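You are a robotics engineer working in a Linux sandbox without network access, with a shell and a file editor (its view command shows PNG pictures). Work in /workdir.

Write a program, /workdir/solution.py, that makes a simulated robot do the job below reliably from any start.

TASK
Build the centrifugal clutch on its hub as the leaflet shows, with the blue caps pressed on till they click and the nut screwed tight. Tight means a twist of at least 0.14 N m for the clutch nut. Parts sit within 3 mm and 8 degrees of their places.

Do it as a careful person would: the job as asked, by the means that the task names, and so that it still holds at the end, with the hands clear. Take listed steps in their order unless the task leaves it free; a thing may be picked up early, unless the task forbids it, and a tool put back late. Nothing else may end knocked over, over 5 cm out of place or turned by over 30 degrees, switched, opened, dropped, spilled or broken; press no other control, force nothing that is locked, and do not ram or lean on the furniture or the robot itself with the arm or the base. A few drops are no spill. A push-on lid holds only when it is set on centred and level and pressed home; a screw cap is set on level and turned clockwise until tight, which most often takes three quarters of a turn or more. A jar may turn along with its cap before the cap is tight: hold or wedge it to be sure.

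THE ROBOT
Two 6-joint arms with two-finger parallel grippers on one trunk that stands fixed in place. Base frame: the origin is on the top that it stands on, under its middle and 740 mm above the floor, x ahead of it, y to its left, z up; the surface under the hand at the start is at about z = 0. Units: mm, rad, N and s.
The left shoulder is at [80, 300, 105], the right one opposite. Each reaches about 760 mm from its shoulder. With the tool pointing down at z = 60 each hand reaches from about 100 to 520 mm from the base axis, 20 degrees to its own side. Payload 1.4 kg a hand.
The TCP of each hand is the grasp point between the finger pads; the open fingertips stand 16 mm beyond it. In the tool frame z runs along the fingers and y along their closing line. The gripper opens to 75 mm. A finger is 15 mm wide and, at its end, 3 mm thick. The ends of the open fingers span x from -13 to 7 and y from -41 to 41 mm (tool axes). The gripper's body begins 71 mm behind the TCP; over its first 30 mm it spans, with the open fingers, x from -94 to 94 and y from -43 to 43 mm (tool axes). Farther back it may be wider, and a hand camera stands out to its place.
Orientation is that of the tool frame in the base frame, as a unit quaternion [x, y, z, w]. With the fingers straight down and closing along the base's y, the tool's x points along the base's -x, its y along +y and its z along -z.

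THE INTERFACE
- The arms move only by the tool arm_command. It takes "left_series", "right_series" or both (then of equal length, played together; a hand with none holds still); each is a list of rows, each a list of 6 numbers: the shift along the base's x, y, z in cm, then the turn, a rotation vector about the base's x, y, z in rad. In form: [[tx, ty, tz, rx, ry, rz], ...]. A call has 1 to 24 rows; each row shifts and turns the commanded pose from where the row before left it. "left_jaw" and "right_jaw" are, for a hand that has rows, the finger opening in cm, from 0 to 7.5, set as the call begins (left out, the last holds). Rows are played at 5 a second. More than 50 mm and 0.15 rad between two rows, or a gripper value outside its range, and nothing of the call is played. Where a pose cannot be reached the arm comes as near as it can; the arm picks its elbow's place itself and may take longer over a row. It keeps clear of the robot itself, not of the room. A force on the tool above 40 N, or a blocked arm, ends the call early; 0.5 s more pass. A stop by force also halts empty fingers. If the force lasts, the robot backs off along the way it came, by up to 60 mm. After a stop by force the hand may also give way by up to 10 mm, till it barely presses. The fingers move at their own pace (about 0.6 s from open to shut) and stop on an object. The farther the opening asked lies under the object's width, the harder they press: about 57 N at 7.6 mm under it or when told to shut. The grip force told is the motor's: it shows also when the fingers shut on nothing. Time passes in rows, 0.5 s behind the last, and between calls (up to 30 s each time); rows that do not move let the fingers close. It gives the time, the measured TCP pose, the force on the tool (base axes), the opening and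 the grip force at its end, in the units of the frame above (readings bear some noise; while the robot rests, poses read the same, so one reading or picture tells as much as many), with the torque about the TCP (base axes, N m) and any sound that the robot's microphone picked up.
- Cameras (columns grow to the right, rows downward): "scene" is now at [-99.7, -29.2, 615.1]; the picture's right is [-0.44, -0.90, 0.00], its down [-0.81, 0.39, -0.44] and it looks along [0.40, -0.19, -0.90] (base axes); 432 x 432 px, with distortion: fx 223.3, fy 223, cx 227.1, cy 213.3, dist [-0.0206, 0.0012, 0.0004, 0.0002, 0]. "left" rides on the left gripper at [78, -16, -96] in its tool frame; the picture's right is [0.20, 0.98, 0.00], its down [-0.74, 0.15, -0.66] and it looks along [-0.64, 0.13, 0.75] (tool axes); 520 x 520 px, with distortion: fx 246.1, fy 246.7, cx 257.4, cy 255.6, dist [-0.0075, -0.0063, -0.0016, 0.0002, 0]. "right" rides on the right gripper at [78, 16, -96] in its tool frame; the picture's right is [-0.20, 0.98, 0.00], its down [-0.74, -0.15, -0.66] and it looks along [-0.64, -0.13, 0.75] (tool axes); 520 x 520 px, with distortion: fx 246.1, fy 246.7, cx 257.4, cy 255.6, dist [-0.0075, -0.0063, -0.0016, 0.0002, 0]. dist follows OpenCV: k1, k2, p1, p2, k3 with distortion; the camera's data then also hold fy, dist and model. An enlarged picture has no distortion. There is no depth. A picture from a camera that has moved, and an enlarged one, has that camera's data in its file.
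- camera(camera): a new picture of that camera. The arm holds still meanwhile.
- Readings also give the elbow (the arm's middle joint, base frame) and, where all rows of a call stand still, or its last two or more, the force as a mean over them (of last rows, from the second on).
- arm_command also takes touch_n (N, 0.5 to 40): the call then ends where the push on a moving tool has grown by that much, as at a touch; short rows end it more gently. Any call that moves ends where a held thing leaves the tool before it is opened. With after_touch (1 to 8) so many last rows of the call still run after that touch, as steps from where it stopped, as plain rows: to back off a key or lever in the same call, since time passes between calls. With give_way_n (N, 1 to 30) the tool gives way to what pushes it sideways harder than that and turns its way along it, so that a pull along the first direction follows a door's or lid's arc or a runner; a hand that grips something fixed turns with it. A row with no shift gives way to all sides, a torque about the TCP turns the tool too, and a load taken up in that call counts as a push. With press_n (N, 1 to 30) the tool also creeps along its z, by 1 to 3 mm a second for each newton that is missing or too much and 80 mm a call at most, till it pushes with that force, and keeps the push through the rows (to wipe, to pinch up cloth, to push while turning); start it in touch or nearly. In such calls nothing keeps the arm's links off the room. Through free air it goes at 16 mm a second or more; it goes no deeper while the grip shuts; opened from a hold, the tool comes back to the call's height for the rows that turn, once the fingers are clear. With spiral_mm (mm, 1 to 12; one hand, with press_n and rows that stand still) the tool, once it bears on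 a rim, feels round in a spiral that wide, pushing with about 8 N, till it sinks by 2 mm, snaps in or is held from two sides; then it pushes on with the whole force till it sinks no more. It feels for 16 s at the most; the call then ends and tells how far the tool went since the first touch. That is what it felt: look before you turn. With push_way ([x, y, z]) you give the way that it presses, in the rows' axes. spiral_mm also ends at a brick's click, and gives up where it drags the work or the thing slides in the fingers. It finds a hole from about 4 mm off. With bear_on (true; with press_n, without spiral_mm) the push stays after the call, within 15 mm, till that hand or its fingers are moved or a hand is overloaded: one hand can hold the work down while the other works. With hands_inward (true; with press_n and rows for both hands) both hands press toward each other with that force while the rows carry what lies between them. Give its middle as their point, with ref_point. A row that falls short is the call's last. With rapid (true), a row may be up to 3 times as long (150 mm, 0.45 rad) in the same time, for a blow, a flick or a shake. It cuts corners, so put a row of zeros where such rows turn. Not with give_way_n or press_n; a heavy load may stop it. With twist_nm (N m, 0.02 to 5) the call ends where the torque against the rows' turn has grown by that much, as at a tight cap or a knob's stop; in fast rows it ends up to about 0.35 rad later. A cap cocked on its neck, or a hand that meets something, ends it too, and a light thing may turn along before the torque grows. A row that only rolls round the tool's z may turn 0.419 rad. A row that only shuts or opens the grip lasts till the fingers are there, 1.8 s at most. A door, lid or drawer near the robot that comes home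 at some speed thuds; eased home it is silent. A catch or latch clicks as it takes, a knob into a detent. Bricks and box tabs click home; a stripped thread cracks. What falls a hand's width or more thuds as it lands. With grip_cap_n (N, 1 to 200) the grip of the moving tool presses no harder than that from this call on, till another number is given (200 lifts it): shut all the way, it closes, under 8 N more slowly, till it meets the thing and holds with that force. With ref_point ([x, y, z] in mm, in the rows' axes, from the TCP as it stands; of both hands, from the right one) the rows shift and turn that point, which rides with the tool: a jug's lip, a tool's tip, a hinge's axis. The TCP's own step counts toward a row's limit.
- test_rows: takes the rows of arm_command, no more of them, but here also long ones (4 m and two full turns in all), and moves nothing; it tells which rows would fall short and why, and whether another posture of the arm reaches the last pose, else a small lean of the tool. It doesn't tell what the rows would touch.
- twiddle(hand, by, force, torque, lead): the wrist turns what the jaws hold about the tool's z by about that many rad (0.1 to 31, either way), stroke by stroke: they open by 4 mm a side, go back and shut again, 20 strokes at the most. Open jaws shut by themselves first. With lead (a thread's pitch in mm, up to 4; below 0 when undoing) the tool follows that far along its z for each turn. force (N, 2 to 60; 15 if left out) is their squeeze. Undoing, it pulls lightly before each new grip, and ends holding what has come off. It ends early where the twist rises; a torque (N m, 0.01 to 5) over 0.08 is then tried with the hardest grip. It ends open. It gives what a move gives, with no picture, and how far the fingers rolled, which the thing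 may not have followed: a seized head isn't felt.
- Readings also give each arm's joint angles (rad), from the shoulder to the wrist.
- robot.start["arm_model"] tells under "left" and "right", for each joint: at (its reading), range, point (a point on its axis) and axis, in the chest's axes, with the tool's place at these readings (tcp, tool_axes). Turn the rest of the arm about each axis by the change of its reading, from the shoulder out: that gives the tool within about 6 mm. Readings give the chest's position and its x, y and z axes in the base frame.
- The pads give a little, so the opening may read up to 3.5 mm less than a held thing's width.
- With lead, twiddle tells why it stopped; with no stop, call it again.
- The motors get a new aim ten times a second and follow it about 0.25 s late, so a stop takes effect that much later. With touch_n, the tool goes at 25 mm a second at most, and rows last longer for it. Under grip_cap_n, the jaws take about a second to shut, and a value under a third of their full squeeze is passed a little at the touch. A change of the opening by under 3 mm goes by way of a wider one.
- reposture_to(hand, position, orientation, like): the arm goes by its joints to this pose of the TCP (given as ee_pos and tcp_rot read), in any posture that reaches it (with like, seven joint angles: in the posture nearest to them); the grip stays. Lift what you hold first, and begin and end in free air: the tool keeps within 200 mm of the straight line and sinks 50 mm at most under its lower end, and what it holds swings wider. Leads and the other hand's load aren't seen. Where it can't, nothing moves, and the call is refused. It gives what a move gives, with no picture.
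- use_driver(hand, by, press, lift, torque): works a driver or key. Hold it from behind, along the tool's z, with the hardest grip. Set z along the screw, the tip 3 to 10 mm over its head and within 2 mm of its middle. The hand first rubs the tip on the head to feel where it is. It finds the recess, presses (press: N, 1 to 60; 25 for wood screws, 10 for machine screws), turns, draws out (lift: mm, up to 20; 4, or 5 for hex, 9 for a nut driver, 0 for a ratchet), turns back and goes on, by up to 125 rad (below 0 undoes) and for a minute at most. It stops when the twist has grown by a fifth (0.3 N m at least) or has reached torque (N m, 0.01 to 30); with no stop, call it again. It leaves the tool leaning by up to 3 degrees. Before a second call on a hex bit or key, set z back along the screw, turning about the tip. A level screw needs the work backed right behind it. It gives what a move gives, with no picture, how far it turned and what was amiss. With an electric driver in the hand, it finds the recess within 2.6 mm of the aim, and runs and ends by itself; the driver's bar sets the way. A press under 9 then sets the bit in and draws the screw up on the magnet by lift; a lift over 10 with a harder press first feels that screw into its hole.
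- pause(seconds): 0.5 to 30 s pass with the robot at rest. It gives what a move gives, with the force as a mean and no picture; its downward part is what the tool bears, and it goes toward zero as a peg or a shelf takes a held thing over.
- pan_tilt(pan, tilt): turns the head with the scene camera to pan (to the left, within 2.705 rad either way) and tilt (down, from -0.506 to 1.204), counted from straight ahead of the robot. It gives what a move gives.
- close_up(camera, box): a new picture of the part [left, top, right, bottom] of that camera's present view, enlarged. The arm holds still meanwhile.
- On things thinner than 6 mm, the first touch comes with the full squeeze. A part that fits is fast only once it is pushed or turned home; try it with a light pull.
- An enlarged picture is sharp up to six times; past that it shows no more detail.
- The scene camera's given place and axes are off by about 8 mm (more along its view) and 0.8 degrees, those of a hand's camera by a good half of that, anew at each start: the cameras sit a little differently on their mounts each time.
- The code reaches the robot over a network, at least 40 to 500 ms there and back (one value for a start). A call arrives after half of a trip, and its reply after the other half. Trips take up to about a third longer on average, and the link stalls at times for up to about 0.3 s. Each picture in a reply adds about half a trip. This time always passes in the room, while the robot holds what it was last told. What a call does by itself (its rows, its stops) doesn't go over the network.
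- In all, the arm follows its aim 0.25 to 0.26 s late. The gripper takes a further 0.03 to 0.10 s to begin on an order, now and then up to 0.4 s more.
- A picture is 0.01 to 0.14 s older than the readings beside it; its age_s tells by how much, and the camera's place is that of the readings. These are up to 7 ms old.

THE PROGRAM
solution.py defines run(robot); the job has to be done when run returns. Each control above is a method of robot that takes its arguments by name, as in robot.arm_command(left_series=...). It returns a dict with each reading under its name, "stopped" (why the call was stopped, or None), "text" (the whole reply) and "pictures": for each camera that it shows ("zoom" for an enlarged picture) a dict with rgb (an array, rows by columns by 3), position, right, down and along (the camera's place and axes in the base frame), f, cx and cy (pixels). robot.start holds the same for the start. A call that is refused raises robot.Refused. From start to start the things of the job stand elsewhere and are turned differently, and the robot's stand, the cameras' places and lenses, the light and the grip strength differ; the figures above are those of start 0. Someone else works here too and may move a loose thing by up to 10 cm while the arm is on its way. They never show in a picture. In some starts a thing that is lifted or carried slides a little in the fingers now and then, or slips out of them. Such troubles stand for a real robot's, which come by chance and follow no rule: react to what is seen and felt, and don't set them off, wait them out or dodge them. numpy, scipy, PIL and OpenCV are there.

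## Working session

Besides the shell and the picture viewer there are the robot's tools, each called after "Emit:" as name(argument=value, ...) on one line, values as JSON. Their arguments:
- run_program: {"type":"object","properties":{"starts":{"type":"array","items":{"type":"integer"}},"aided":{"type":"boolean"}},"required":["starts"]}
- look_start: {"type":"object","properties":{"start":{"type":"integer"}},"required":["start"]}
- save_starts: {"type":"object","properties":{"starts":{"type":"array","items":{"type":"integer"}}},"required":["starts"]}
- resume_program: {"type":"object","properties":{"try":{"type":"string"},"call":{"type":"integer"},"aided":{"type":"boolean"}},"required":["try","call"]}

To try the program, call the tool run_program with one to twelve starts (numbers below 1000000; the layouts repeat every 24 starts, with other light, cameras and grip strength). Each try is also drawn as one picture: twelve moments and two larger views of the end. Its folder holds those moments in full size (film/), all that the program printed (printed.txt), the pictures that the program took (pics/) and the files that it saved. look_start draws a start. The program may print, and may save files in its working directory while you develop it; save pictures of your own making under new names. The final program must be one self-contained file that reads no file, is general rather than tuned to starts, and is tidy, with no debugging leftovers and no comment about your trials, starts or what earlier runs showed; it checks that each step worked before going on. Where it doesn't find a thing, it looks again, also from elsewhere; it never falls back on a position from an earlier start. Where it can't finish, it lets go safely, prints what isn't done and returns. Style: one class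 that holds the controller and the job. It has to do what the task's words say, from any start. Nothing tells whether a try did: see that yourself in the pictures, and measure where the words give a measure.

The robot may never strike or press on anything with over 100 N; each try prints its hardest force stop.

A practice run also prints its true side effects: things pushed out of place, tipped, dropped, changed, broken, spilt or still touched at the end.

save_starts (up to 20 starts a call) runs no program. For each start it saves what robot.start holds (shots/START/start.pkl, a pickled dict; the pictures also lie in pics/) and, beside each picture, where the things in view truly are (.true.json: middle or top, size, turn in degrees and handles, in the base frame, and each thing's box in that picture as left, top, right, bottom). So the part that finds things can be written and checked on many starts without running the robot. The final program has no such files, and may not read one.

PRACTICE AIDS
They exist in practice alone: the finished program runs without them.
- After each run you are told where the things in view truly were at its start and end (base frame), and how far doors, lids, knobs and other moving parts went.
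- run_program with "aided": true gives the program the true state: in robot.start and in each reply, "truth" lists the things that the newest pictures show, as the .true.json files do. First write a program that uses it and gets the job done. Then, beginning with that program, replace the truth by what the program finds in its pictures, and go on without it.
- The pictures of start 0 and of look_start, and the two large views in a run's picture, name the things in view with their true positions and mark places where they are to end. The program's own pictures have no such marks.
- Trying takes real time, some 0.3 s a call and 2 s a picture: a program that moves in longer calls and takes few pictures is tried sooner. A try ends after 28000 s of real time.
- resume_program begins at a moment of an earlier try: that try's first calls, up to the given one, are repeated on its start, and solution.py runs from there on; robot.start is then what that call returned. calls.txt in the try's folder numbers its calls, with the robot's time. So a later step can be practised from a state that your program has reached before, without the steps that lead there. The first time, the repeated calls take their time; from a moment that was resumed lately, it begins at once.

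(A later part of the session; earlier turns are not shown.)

View /workdir/view/m.png

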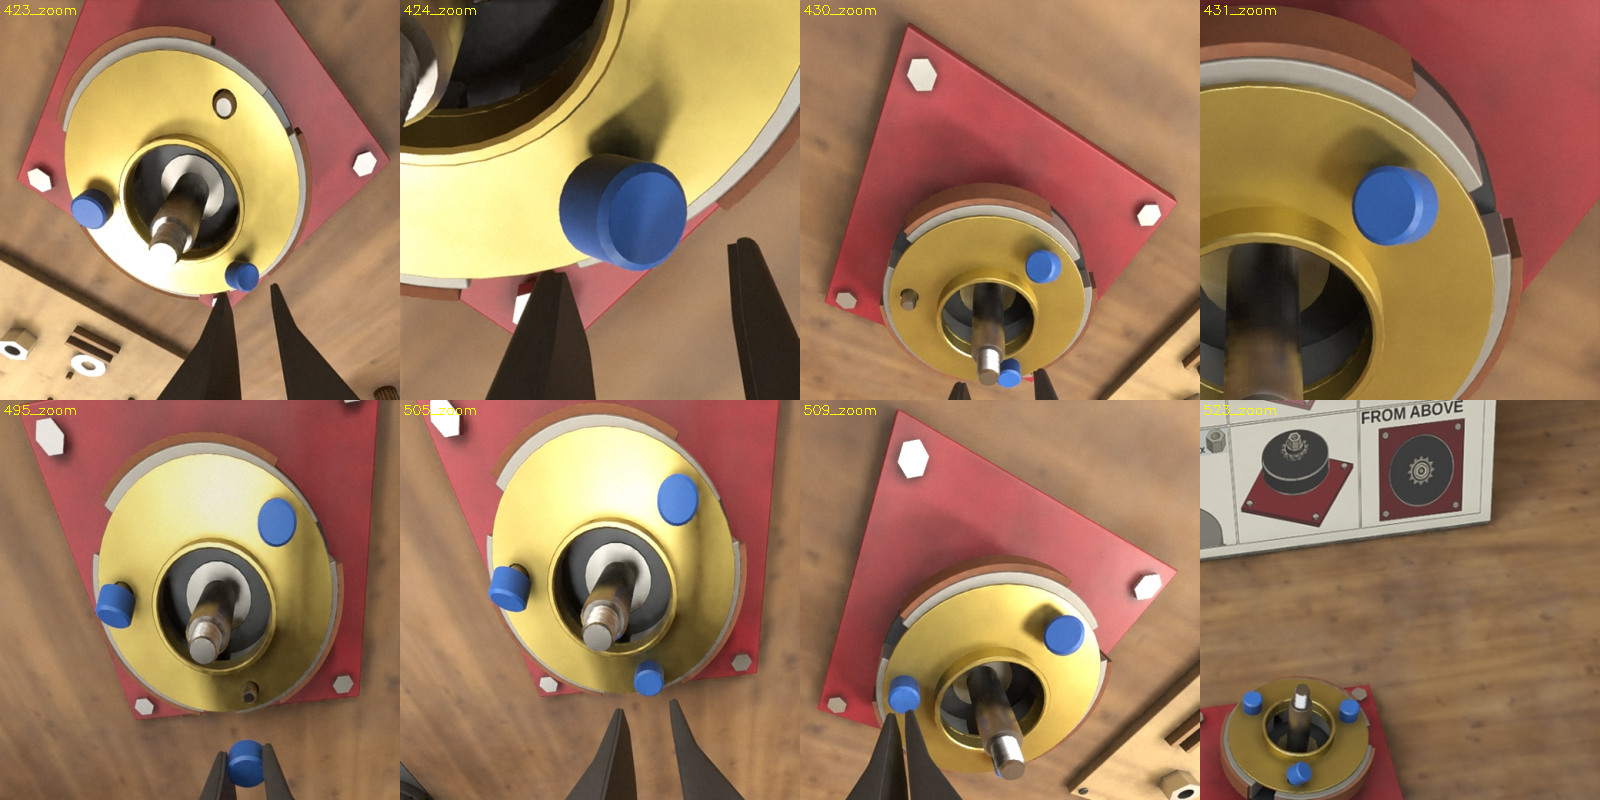

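```bash
cd /workdir && sed -n 178,332p src/e_job.py; sed -n 376,565p src/e_job.py
```

```text
        reply = self.robot.close_up(camera=camera, box=[left, top, left + size, top + size])
        return make_view(reply["pictures"]["zoom"])

    def hand_view(self, arm, form, T, margin):
        """A close-up of a shape at T (camera frame)."""
        points = apply(T, form.edges[:, :3])
        pixels = project(arm.view, np.r_[points - margin * (X + Y), points + margin * (X + Y)])
        return self.enlarge(arm.side, arm.view, pixels)

    def hand(self, arm):
        """The shape of the hand and its pose before its own camera."""
        opening = self.opening(arm)
        return shape(hulls=[*both_fingers(FINGER_TIP, opening), *both_fingers(FINGER_ROOT, opening), PALM]), arm.mount

    def mask_hand(self, arm, view):
        for hull in self.hand(arm)[0].hulls:
            corners = cv2.convexHull(np.int32(project(view, apply(arm.mount, hull))))
            cv2.polylines(cv2.fillConvexPoly(view.masked, corners, 1), [corners], True, 1, int(view.f / 100) + 1)

    def mask_fitted(self, name, view):
        """Keep the parts of a kind that are fitted from being taken for loose ones."""
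        for part in self.fitted:
            if part.name == name:
                view.masked |= cv2.dilate(silhouette(view, part), np.ones((int(view.f / 40),) * 2))

    def find_fingers(self, arm):
        """Learn from the open fingertips how the camera sits on the hand."""
        fingers = shape(hulls=both_fingers(FINGER_TIP, self.opening(arm)))
        view = self.enlarge(arm.side, arm.view, project(arm.view, arm.mount[:3, 3]) + [[-105], [105]])
        found = locate(view, fingers, [shift(0, 0, depth) @ arm.mount for depth in range(-14, 15, 2)],
                       12, 0.5, [5, 5, 5, 0.003, 0.003, 0.003])
        trace(view, "fingers", fingers, found, arm.mount)
        if found.score > 0.5:
            arm.mount = found.pose

    def sight(self, arm, form, where, spread, grain, others, turns, least):
        """Find a shape that should be at where, within spread, and correct the arm's error by it.

        Returns its pose, or None if it is not seen there.
        """
        read = joints_for(arm.foot, self.read_tool(arm))

        def expected(error):
            return arm.mount @ inv(true_tool(arm, read, error)) @ where

        guess = expected(arm.error)
        slope = np.array([step_of(inv(guess) @ expected(arm.error + step)) for step in np.eye(24) * 1e-4]).T / 1e-4
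        doubt = slope @ arm.doubt @ slope.T + np.diag(np.square(spread))
        vague = np.sqrt(np.linalg.eigvalsh(doubt[:3, :3])[-1])
        radius = 3 * vague + 3
        view = self.hand_view(arm, form, guess, radius)
        self.mask_hand(arm, view)
        others = [(other, guess @ inv(where) @ T) for other, T in others]
        if arm.part:
            others.append((KINDS[arm.part.name].form, arm.mount @ inv(arm.grasp)))
        depths = np.arange(-int(vague / 2.5), int(vague / 2.5) + 1) * 5
        guesses = [shift(*unit(guess[:3, 3]) * depth) @ guess @ spin(turn) for depth in depths for turn in turns]
        leeway = 2 * doubt + np.diag([1, 1, 1, 1e-4, 1e-4, 1e-4])
        found = locate(view, form, guesses, radius, grain, leeway, others, keep=4)
        if len(turns) > 3:
            reach = 2 * grain * view.f / guess[2, 3]
            found = best(fit(view, form, found.pose @ spin(turn), leeway, reach, others) for turn in turns)
            period = len(turns) * (turns[1] - turns[0])
            found.pose = found.pose @ spin(-period * np.round(rotvec(inv(guess) @ found.pose)[2] / period))
            found = fit(view, form, found.pose, leeway, 3, others)
        trace(view, "sight %.1f" % vague, form, found, guess, others)
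        if found.score < least or found.shown < (0.03 if form is HUB else 0.08):
            return None
        gain = arm.doubt @ slope.T @ np.linalg.solve(np.eye(6) + found.info @ doubt, found.info)
        arm.error = arm.error + gain @ step_of(inv(guess) @ found.pose)
        arm.doubt = arm.doubt - gain @ slope @ arm.doubt
        arm.doubt = (arm.doubt + arm.doubt.T) / 2
        return true_tool(arm, read, arm.error) @ inv(arm.mount) @ found.pose

    def built(self, base, without=None):
        return [(base, self.hub)] + [(KINDS[part.name].form, part.pose) for part in self.fitted if part is not without]

    def sight_hub(self, arm, *covers):
        """Correct the arm's error by the hub. A first, wide search also goes by the large parts on it."""
        form, others = HUB, []
        for part in (*self.fitted, *covers):
            if part.name in ("plate", "drum") and not arm.knows_hub:
                form = join(form, lifted(KINDS[part.name].form, part.pose[2, 3]))
            else:
                others.append((KINDS[part.name].form, part.pose))
        spread = [0.1, 0.1, 0.2, 0.002, 0.002, 0.002]
        turns, least = ([0], 0.45) if arm.knows_hub else (np.array([-3, 0, 3]) * DEG, 0.6)
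        if self.sight(arm, form, self.hub, spread, 1.5, others, turns, least) is None:
            arm.doubt, arm.knows_hub = np.diag(ERROR_SPREAD ** 2), False
            raise RuntimeError(f"the {arm.side} hand does not find the hub")
        arm.knows_hub = True

    def sight_part(self, arm, part, spread, any_turn=False, cocked=False):
        """Measure the pose of a part that should be within spread of where it was. Returns whether it is seen."""
        sort, folds = KINDS[part.name], len(KINDS[part.name].turns)
        any_turn = any_turn and 1 < folds < ROUND and upright(part)
        turns = (fractions(60 // folds | 1, 1) - 0.5) * 2 * np.pi / folds if any_turn else [0]
        yaw = 0.3 if any_turn else 1e-3 if folds == ROUND else 0.05
        lean = 0.2 if cocked else 0.1 if tipping(part.pose) == 90 or part.name == "washer" else 0.03
        spread = [spread, spread, min(spread, 3) if upright(part) else spread, lean, lean, yaw]
        least = (0.66 if cocked else 0.48) - 0.1 * (part.name == "damper")  # black rubber has faint edges
        seen = self.sight(arm, sort.form, part.pose, spread, sort.grain, self.built(SPINDLE, part), turns, least)
        if seen is not None:
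            part.pose = seen
        return seen is not None

    def is_reversed(self, arm, part):
        """Whether from near by a part turns out to face the other way. If so, its pose is put right."""
        sort, guess = KINDS[part.name], arm.mount @ inv(self.tool(arm)) @ part.pose
        view = self.hand_view(arm, sort.form, guess, 11)
        self.mask_hand(arm, view)
        turns, yaw = ([0], 1e-3) if len(sort.turns) == ROUND else (range(-20, 21, 2), 0.05)
        kept, flipped = (locate(view, sort.form, [T @ spin(turn * DEG) for turn in turns], 11, sort.grain,
                                [1, 1, 1, 0.03, 0.03, yaw]) for T in (guess, guess @ overturned(part.name)))
        note("ends", kept.score, flipped.score)
        if flipped.score < max(kept.score + 0.06, 0.65):
            return False
        part.pose, part.merit, part.by_hand = part.pose @ inv(guess) @ flipped.pose, flipped.score, True
        return True

    def sight_load(self, arm):
        """Measure how the part sits between the fingers."""
        sort, guess = KINDS[arm.part.name], arm.mount @ inv(arm.grasp)
        self.check_grip(arm)
        view = self.hand_view(arm, sort.form, guess, 6)
        yaw = 1e-3 if len(sort.turns) == ROUND else 0.05
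        spread, hand = [2, 2, 2, 0.03, 0.03, yaw], [self.hand(arm)]
        found = locate(view, sort.form, [guess], 7, sort.grain, spread, hand)
        if found.score < 0.65:
            pivot = arm.mount @ shift(-2, 0, 10)
            turns = [0] if len(sort.turns) == ROUND else range(-12, 13, 4)
            guesses = [pivot @ pose(rot(np.array([0, nod, turn]) * DEG)) @ inv(pivot) @ guess
                       for nod in range(-20, 21, 5) for turn in turns]
            again = locate(view, sort.form, guesses, 7, sort.grain, spread, hand, keep=6)
            found = again if again.score > found.score + 0.08 else found
        trace(view, "load", sort.form, found, guess, [self.hand(arm)])
        if found.score < 0.45:
            raise RuntimeError(f"the {arm.part.name} does not sit right in the fingers")
        arm.grasp = inv(found.pose) @ arm.mount

    def look_at(self, arm, point):
        """Bring a hand to where its camera sees a point, a little from the side and from as near as is safe."""
        eye = inv(arm.mount)[:3, 3]
        poses = np.array([shift(*point) @ turn @ pose(leaning(lean * DEG)) @ shift(*-eye - far * GAZE)
                          for far in (220, 270, 330, 400, 480) for lean in range(-20, 51, 10) for turn in turns_of(18)])
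        rays = riding(poses, eye[None]) - point
        blocks = self.floors + self.blocks()
        costs = self.pose_costs(arm, poses, self.opening(arm), 10) + norm(rays[:, 0]) / 100
        costs += 3 * np.abs(np.arccos(unit(rays)[:, 0, 2]) - 25 * DEG)
        costs += 9 * (clearance(poses, hand_balls(self.opening(arm)), blocks) < 35)
        costs += 3 * (gaps(point + rays * np.linspace(0.1, 1, 16)[:, None], blocks).min(1) < 0)
        self.rest(but=arm)
        self.travel(arm, poses[costs.argmin()])

    def take_over(self, arm):
                return True
        raise RuntimeError("the hub is nowhere to be seen")

    def free_seats(self, name):
        taken = [part.seat for part in self.fitted if part.name == name]
        return [seat for seat in range(len(STEPS[name].seats)) if seat not in taken]

    def bench_colour(self, whole):
        bare = self.area[gaps(self.area, self.floors[1:]) > 10]
        pixels = project(whole, apply(inv(whole.pose), bare))
        pixels = np.r_[pixels[in_sight(whole, bare, self.blocks())], [whole.lens[:2, 2]]]
        return np.median(sample(whole.smooth, pixels[None])[0], 0)

    def rank(self, parts):
        """Of each kind, believe in as many of these parts as the clutch still lacks."""
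        self.loose, self.runners_up = [], []
        for part in apart(parts):
            lacking = len(self.free_seats(part.name)) > sum(each.name == part.name for each in self.loose)
            (self.loose if lacking else self.runners_up).append(part)

    def remember(self, name, T, merit):
        self.rank(self.loose + self.runners_up + [Record(name=name, pose=T, merit=merit, by_hand=merit > SURE)])

    def forget(self, part):
        self.loose = [each for each in self.loose if each is not part]
        self.runners_up = [each for each in self.runners_up if each is not part]

    def doubts(self, part):
        """How often a hand has looked at this part in vain."""
        return sum(each.name == part.name and overlap(part, each) for each in self.mirages)

    def survey(self):
        """Look for all loose parts with the head. Returns which points of the work area it sees."""
        self.rest()
        whole = self.whole_view("scene")
        whole.pose = self.head
        wanted = {name: len(self.free_seats(name)) for name in STEPS if self.free_seats(name)}
        view = self.tiled_view("scene", whole, self.area, 66)
        found = find_parts(view, wanted, self.area, self.floors, self.built(JIG), self.bench_colour(whole))
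        for part in found:
            part.by_hand, part.merit = False, part.merit - 0.15 * self.doubts(part)
        self.rank(found + [part for part in self.loose if part.by_hand])
        show(view, self.loose + self.runners_up, self.loose)
        joints = np.array([[tool_at(arm.foot, REST[:count])[:3, 3] for arm in self.arms] for count in range(1, 7)])
        limbs, eye = np.linspace(joints[:-1], joints[1:], 8).reshape(-1, 1, 3), self.head[:3, 3]
        past_the_arms = (norm(np.cross(limbs - eye, unit(self.area - eye))) > 55).all(0)
        return past_the_arms & in_sight(whole, self.area, self.blocks())

    def survey_by_hand(self, name, point):
        """The same for one kind of part, with a hand's camera and round a point. It may also lie on the clutch."""
        arm = min(self.arms, key=lambda arm: norm(arm.foot - point) + 60 * arm.resting)
        self.take_over(arm)
        self.look_at(arm, point)
        whole, patch = self.whole_view(arm.side), norm(self.area - point) < 170
        whole.pose = self.tool(arm) @ inv(arm.mount)
        view = self.tiled_view(arm.side, whole, self.area[patch], 200)
        self.mask_hand(arm, whole)
        self.mask_hand(arm, view)
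        self.mask_fitted(name, view)
        clutch = solid_blocks(SPINDLE, self.hub) + [each for part in self.fitted for each in part_blocks(part)]
        floors = self.floors + [each for each in clutch if each[3] >= 14]
        built, bench = self.built(JIG), self.bench_colour(whole)
        found = find_parts(view, {name: len(self.free_seats(name))}, self.area[patch], floors, built, bench)
        seats = apply(self.hub, riding(np.array(STEPS[name].seats), KINDS[name].middle[None])[:, 0])
        likeliest, found = [part for part in found if norm(seats - middle(part)).min() > 12][:3], []
        for part in likeliest:
            T = inv(whole.pose) @ part.pose
            close = stitch(whole, [self.hand_view(arm, KINDS[name].form, T, 12)])
            self.mask_hand(arm, close)
            self.mask_fitted(name, close)
            pixel = project(close, apply(T, KINDS[name].middle))
            again = apart(match_part(close, name, pixel, floors, built, bench, keep=10))
            note(None, close, part, again)
            if again:
                T = again[0].pose if again[0].merit > part.merit - 0.2 else part.pose
                found.append(Record(name=name, pose=T, merit=max(again[0].merit, part.merit), by_hand=True))
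        if name in ("plate", "drum") and not any(part.merit > PLAIN for part in found):
            spots = islice(likely_spots(view, name, self.area[patch], bench), 4)
            found += [part for pixel in spots for part in match_propped(view, name, pixel, bench)]
        if not any(part.merit > SURE for part in found):
            self.mishaps.append(self.tool(arm))
        self.rank(found + [part for part in self.loose + self.runners_up if part.name != name or all(
            norm(middle(part) - middle(each)) > 20 for each in found if each.merit > SURE)])
        show(view, self.loose + self.runners_up, self.loose)
        return patch & in_sight(whole, self.area, self.blocks())

    def seek(self, name):
        """Loose parts of a kind that are known for sure. Till there is one, a hand looks at what is
        doubtful or tipped, the head looks again, and then the hands look where it is least well seen."""
        chances = np.exp(-(norm(self.area - self.hub[:3, 3]) / 400) ** 2)
        seen = self.survey() if self.unsure else None
        for looks in range(24):
            hinted, least = np.interp(looks, [1, 7], [LIKELY, FAINT]), np.interp(looks, [14, 22], [SURE, LIKELY])
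            parts = [part for part in self.loose + self.runners_up if part.name == name]
            sure = [part for part in parts if (part.merit > least if part.by_hand else
                                               part.merit > SURE and upright(part) and len(self.mishaps) < 2)]
            doubtful = [part for part in parts if part.merit > hinted and self.doubts(part) < 3]
            if sure:
                return sure[:len(self.free_seats(name))]
            if doubtful:
                self.forget(doubtful[0])
                self.survey_by_hand(name, middle(doubtful[0]))
                if not any(part.name == name and part.by_hand and part.merit > SURE for part in self.loose):
                    self.mirages.append(doubtful[0])
            elif seen is None:
                seen = self.survey()
            else:
                chances[seen] *= 0.05
                point = self.area[((norm(self.area - self.area[:, None]) < 70) @ chances).argmax()]
                seen = self.survey_by_hand(name, point) | (norm(self.area - point) < 50)
        raise RuntimeError(f"no {name} is to be seen")

    # ------------------------------------------------------------ planning

    def pose_costs(self, arm, poses, opening, rise, without=None):
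        """How awkward each tool pose is: stretched out, near a joint's limit there or rise higher, near things or
        the robot itself, with the camera's view blocked, or like one in which something went wrong."""
        joints = joints_to_reach(arm, poses)
        spare = np.minimum(slack(joints), slack(joints_to_reach(arm, shift(0, 0, rise) @ poses))).min(-1)
        truly = slack(true_joints(arm, shift(0, 0, rise) @ poses)).min(-1)
        costs = np.where((spare > 0.015) & (poses[..., 2, 2] < -0.6), 2 * np.exp(-np.abs(spare) / 0.05), np.inf)
        costs += 0.05 * joints[..., 5] ** 2 + np.clip(3 - 3 * joints[..., 2], 0, 2) + np.clip(-60 * truly, 0, 6)
        fair = np.isfinite(costs)
        if fair.any():
            poses, balls, blocks = poses[fair], hand_balls(opening), self.blocks(without)
            postures = np.array([joints[fair], joints_to_reach(arm, shift(0, 0, 40) @ poses)])
            sightline = np.c_[np.linspace(BETWEEN_TIPS, inv(arm.mount)[:3, 3], 14)[2:], np.full(12, 6)]
            costs[fair] += (crowding(clearance(poses, balls, blocks) / 2)
                            + crowding((clearance(poses, balls, self.floors) + 2) / 0.7)
                            + crowding(body_gap(arm, postures, opening).min(0) / 8)
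                            + np.clip(2 - wrist_gap(arm, joints[fair], blocks) / 3, 0, 8)
                            + np.clip(1 - clearance(poses, sightline, blocks) / 5, 0, 1.5)
                            + sum(2 * np.exp(-(norm(off[:, :2, 3]) / 25) ** 2 - (norm(off[:, :3, 0]) / 0.5) ** 2)
                                  for off in (poses - T for T in self.mishaps)))
        return costs

    def plan(self, arm, part, places, rise, leans=LEANS):
        """The ways for an arm to take a part and set it on one of these places."""
        puts = np.array(places)[:, None] @ KINDS[part.name].turns
        for grasp in grasps_between(part, places[0], leans):
            taking = self.pose_costs(arm, part.pose @ grasp.taking, grasp.width + 11, 15, part)
            taking[np.abs((part.pose @ grasp.taking)[:, 2, 1]) > 0.5] = np.inf  # the fingers come from above
            if np.isfinite(taking).any():
                putting = self.pose_costs(arm, puts @ grasp.putting, grasp.width + 4, rise, part).min(1)
                for index, place in enumerate(places):
                    yield Record(cost=grasp.cost + taking.min() + putting[index], arm=arm, part=part, index=index,
                                 place=place, taking=grasp.taking[taking.argmin()], putting=grasp.putting,
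                                 width=grasp.width)

    def plan_fitting(self, parts):
        """The best way to put one of these parts of a kind on a free seat."""
        name, step = parts[0].name, STEPS[parts[0].name]
        seats = [self.hub @ step.seats[seat] for seat in self.free_seats(name)]
        arms = [self.screwing_arm()] if name == "nut" else self.arms
        rise = step.entries[0] + 4 + KINDS[name].sag - seats[0][2, 3]
        return cheapest(plan for arm in arms for part in parts if upright(part)
                        for plan in self.plan(arm, part, seats, rise, [NUT_LEAN] if name == "nut" else LEANS))

    def plan_relay(self, parts, tipped):
        """The best way to set one of these parts on the bench, standing where it is easy
        to take and fit, or lying where it is easy to stand up."""
        name = parts[0].name
        parts = [part for part in parts if tipping(part.pose) - tipped in (0, 90)]
        if not parts:
            return cheapest([])
        places, stands = self.free_places(name, tipped), self.free_places(name, max(tipped - 90, 0))
        onward = [cheapest(plan for arm in self.arms for plan in self.plan(arm, there, stands, 15)).cost if tipped
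                  else self.plan_fitting([there]).cost for there in (Record(name=name, pose=place) for place in places)]
        plans = [plan for arm in self.arms for part in parts for plan in self.plan(arm, part, places, 15)]
        for plan in plans:
            plan.cost += min(onward[plan.index], 50) + 1.5 + 3 * (tipped / 90) ** 2
            plan.cost += 2 * self.relays * (tipping(plan.part.pose) == tipped)  # no shifting about for ever
        return cheapest(plans)

    def plan_drag(self, part):
        """The best way to draw a part, with shut fingertips on its top, toward where a hand can take it."""
        touches = [turn @ pose(rot(Y * lean * DEG)) @ roll @ leaning(0)
                   for turn, lean, roll in product(turns_of(18), (0, 20, 35, 44, 50), turns_of(18))]
        on_lower_corner = [T @ shift(np.clip(30 * T[2, 0], -5, 5), 0, 0) for T in touches]
        touches = shift(*middle(part)[:2], highest(part)) @ np.array(on_lower_corner)
        stands, blocks, plans = self.free_places(part.name, 0), self.blocks(part), []
        for arm, way in product(self.arms, 75 * turns_of(12)[:, :3, 0]):
            if gaps(middle(part) * [1, 1, 0] + np.linspace(way / 5, way, 5), blocks).min() > KINDS[part.name].radius:
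                there = Record(name=part.name, pose=shift(*way) @ part.pose)
                costs = sum(self.pose_costs(arm, shift(*way * share) @ touches, 3, 10, part) for share in (0, 1))
                costs += min(cheapest(self.plan(arm, there, stands, 15)).cost, 20)
                costs += norm(middle(there) - stands[0][:3, 3]) / 50
                plans.append(Record(cost=costs.min(), arm=arm, part=part, touch=touches[costs.argmin()], way=way))
        return cheapest(plans)
```

```bash
cd /workdir && sed -n 598,648p src/e_job.py; sed -n 900,975p src/e_job.py; cat tools/cock.py
```

```text
    def check_grip(self, arm):
        if abs(self.opening(arm) + 1 - arm.width) > 4:
            raise RuntimeError(f"the {arm.part.name} is not between the fingers")

    def pick(self, plan):
        """Take a part up. Returns False if what the hand learns on its way calls for a new plan."""
        arm, part, sort = plan.arm, plan.part, KINDS[plan.part.name]
        informed = arm.knows_hub
        self.take_over(arm)
        if not informed:
            return False
        grasp, wide = plan.taking, plan.width + 11
        planned = part.pose @ grasp
        above = highest(part) - apply(planned, BETWEEN_TIPS)[2]
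        narrower = wide if self.opening(arm) > wide else None
        self.travel(arm, raised(arm, planned, planned[2, 3] + above + 28), jaw=narrower)
        if not self.sight_part(arm, part, 5, any_turn=True):
            self.forget(part)
            raise RuntimeError(f"the {part.name} is not where it was seen")
        target = part.pose @ grasp
        room = clearance(target, hand_balls(wide), self.blocks(part))
        if room < -3 or norm(rotvec(inv(planned) @ target)) > 12 * DEG:
            return False
        if part.name in ("cap", "shoe") and self.is_reversed(arm, part):
            return False
        self.glide(arm, ladder(arm, target, [target[2, 3] + above + 5]), jaw=wide)
        if not self.is_allowed(arm, [joints_to_reach(arm, target)]):
            self.mishaps.append(target)
            return False
        if not self.sight_part(arm, part, 1):
            raise RuntimeError(f"the {part.name} is lost from sight")
        target = part.pose @ grasp
        self.glide(arm, [joints_to_reach(arm, target)])
        self.settle(arm, BETWEEN_TIPS, apply(target, BETWEEN_TIPS), 0.9, 3)
        note("pick", part.name, step_of(inv(target) @ self.tool(arm)))
        if norm((self.tool(arm) - target)[:3, 3] + Z) > 5:
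            raise RuntimeError(f"the fingers do not get round the {part.name}")
        arm.part, arm.grasp, arm.width = part, plan.putting if upright(part) else grasp, plan.width
        self.forget(part)
        self.play(arm, [shift(0, 0, -2 * (part.name == "washer")) @ arm.aim], jaw=0, grip_cap_n=sort.force)
        note("grip", self.opening(arm), self.reading[arm.side + "_grip_force"])
        try:
            self.check_grip(arm)
            self.slide(arm, (14 + sort.sag / 2) * Z, 7)
            self.sight_load(arm)
        except RuntimeError:
            self.glide(arm, [joints_to_reach(arm, target)])
            self.let_go(arm, wide)
            raise
        return True


    def fit_one(self, name, left):
        """Do the next thing that it takes to fit a part of this kind. Returns whether only so many seats are left."""
        if self.unchecked_seat is not None:
            point = apply(self.hub @ STEPS[name].seats[self.unchecked_seat], KINDS[name].middle)
            arm = self.nearest_arm(point)
            self.look_at(arm, point)
            self.inspect(arm, name)
        if len(self.free_seats(name)) > left:
            parts, self.unsure, self.unchecked_seat = self.seek(name), False, None
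            plan = direct = self.plan_fitting(parts)
            if direct.cost > 4:
                plan = cheapest([direct] + [self.plan_relay(parts, tipped) for tipped in (0, 90, 180)])
            note("PLAN", name, direct.cost, plan.cost)
            if plan.cost == np.inf:
                self.free_up(parts[0])
            elif self.pick(plan):
                if plan is direct:
                    self.put_on(plan)
                else:
                    self.relays += tipping(plan.part.pose) == tipping(plan.place)
                    self.set_down(plan.arm, plan.place, plan.arm.grasp if upright(plan.part) else plan.putting)
        return len(self.free_seats(name)) <= left

    def build(self):
        """Follow the leaflet. Returns what is not done."""
        if not self.insist(self.find_hub, tries=3):
            return ["the hub was not found, so nothing is built"]
        for name in STEPS:
            for left in reversed(range(len(self.free_seats(name)))):
                checkpoint(self)
                if not self.insist(self.fit_one, name, left, tries=16):
                    return self.shortcomings()
                if name == "cap":
                    self.insist(self.press_cap, self.fitted[-1], tries=3)
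        checkpoint(self)
        tight = self.insist(self.tighten, self.fitted[-1], tries=4)
        return self.shortcomings() + ["the nut is not screwed tight"] * (not tight)

    def shortcomings(self):
        return ([f"{len(self.free_seats(name))} x {name} not fitted" for name in STEPS if self.free_seats(name)] +
                ["a cap was not heard to click" for part in self.fitted if part.name == "cap" and not part.clicked])

    def withdraw(self):
        self.rest()
        return True

    def run(self):
        for arm in self.arms:
            self.find_fingers(arm)
        undone = self.build()
        if not self.insist(self.withdraw, tries=6):
            undone.append("the hands are not clear")
        note("UNDONE", str(undone))
        print("Not done: " + "; ".join(undone) + "." if undone else "The clutch is built.")


def run(robot):
    ClutchBuilder(robot).run()
import sys,json; sys.path.insert(0,'/workdir/tools')
from hv import *
def pic(run,n):
    j=json.load(open(f'runs/{run}/pics/{n:03d}_zoom.json')); j['rgb']=cv2.imread(f'runs/{run}/pics/{n:03d}_zoom.png')[...,::-1].copy(); return make_view(j)
if __name__=='__main__':
  hub=shift(310,-130,0)@spin(44*DEG); plate=shift(0,0,55.1)
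  for a,c in ((528,529),(533,534)):
    v=pic('066_start334',a); g=inv(v.pose)@hub; F=join(HUB,lifted(KINDS['plate'].form,55.1))
    h=locate(v,F,[shift(*unit(g[:3,3])*d)@g@spin(t*DEG) for d in range(-15,16,5) for t in (-6,-3,0,3,6)],40,1.5,[9,9,9,.05,.05,.05],keep=8)
    h=fit(v,F,h.pose,[9,9,9,.05,.05,.05],4); w=pic('066_start334',c)
    s=min((h.pose@S for S in STEPS['cap'].seats),key=lambda T:norm(project(w,T[:3,3])-260)); oth=[(SPINDLE,h.pose),(KINDS['plate'].form,h.pose@plate)]
    print(a,'hub %.2f'%h.score)
    for lean in (.03,.1,.2):
      for up in (0,2):
        L=2*np.diag(np.square([2.5,2.5,2.5,lean,lean,1e-3]))+np.diag([1,1,1,1e-4,1e-4,1e-4]); g=s@shift(0,0,up)
        f=locate(w,CAP,[shift(*unit(g[:3,3])*d)@g for d in (-5,0,5)],10.5,.4,L,oth,keep=4)
        print(lean,up,'%.2f %.2f'%(f.score,f.shown),step_of(inv(s)@f.pose)/UNITS[6:12])
```

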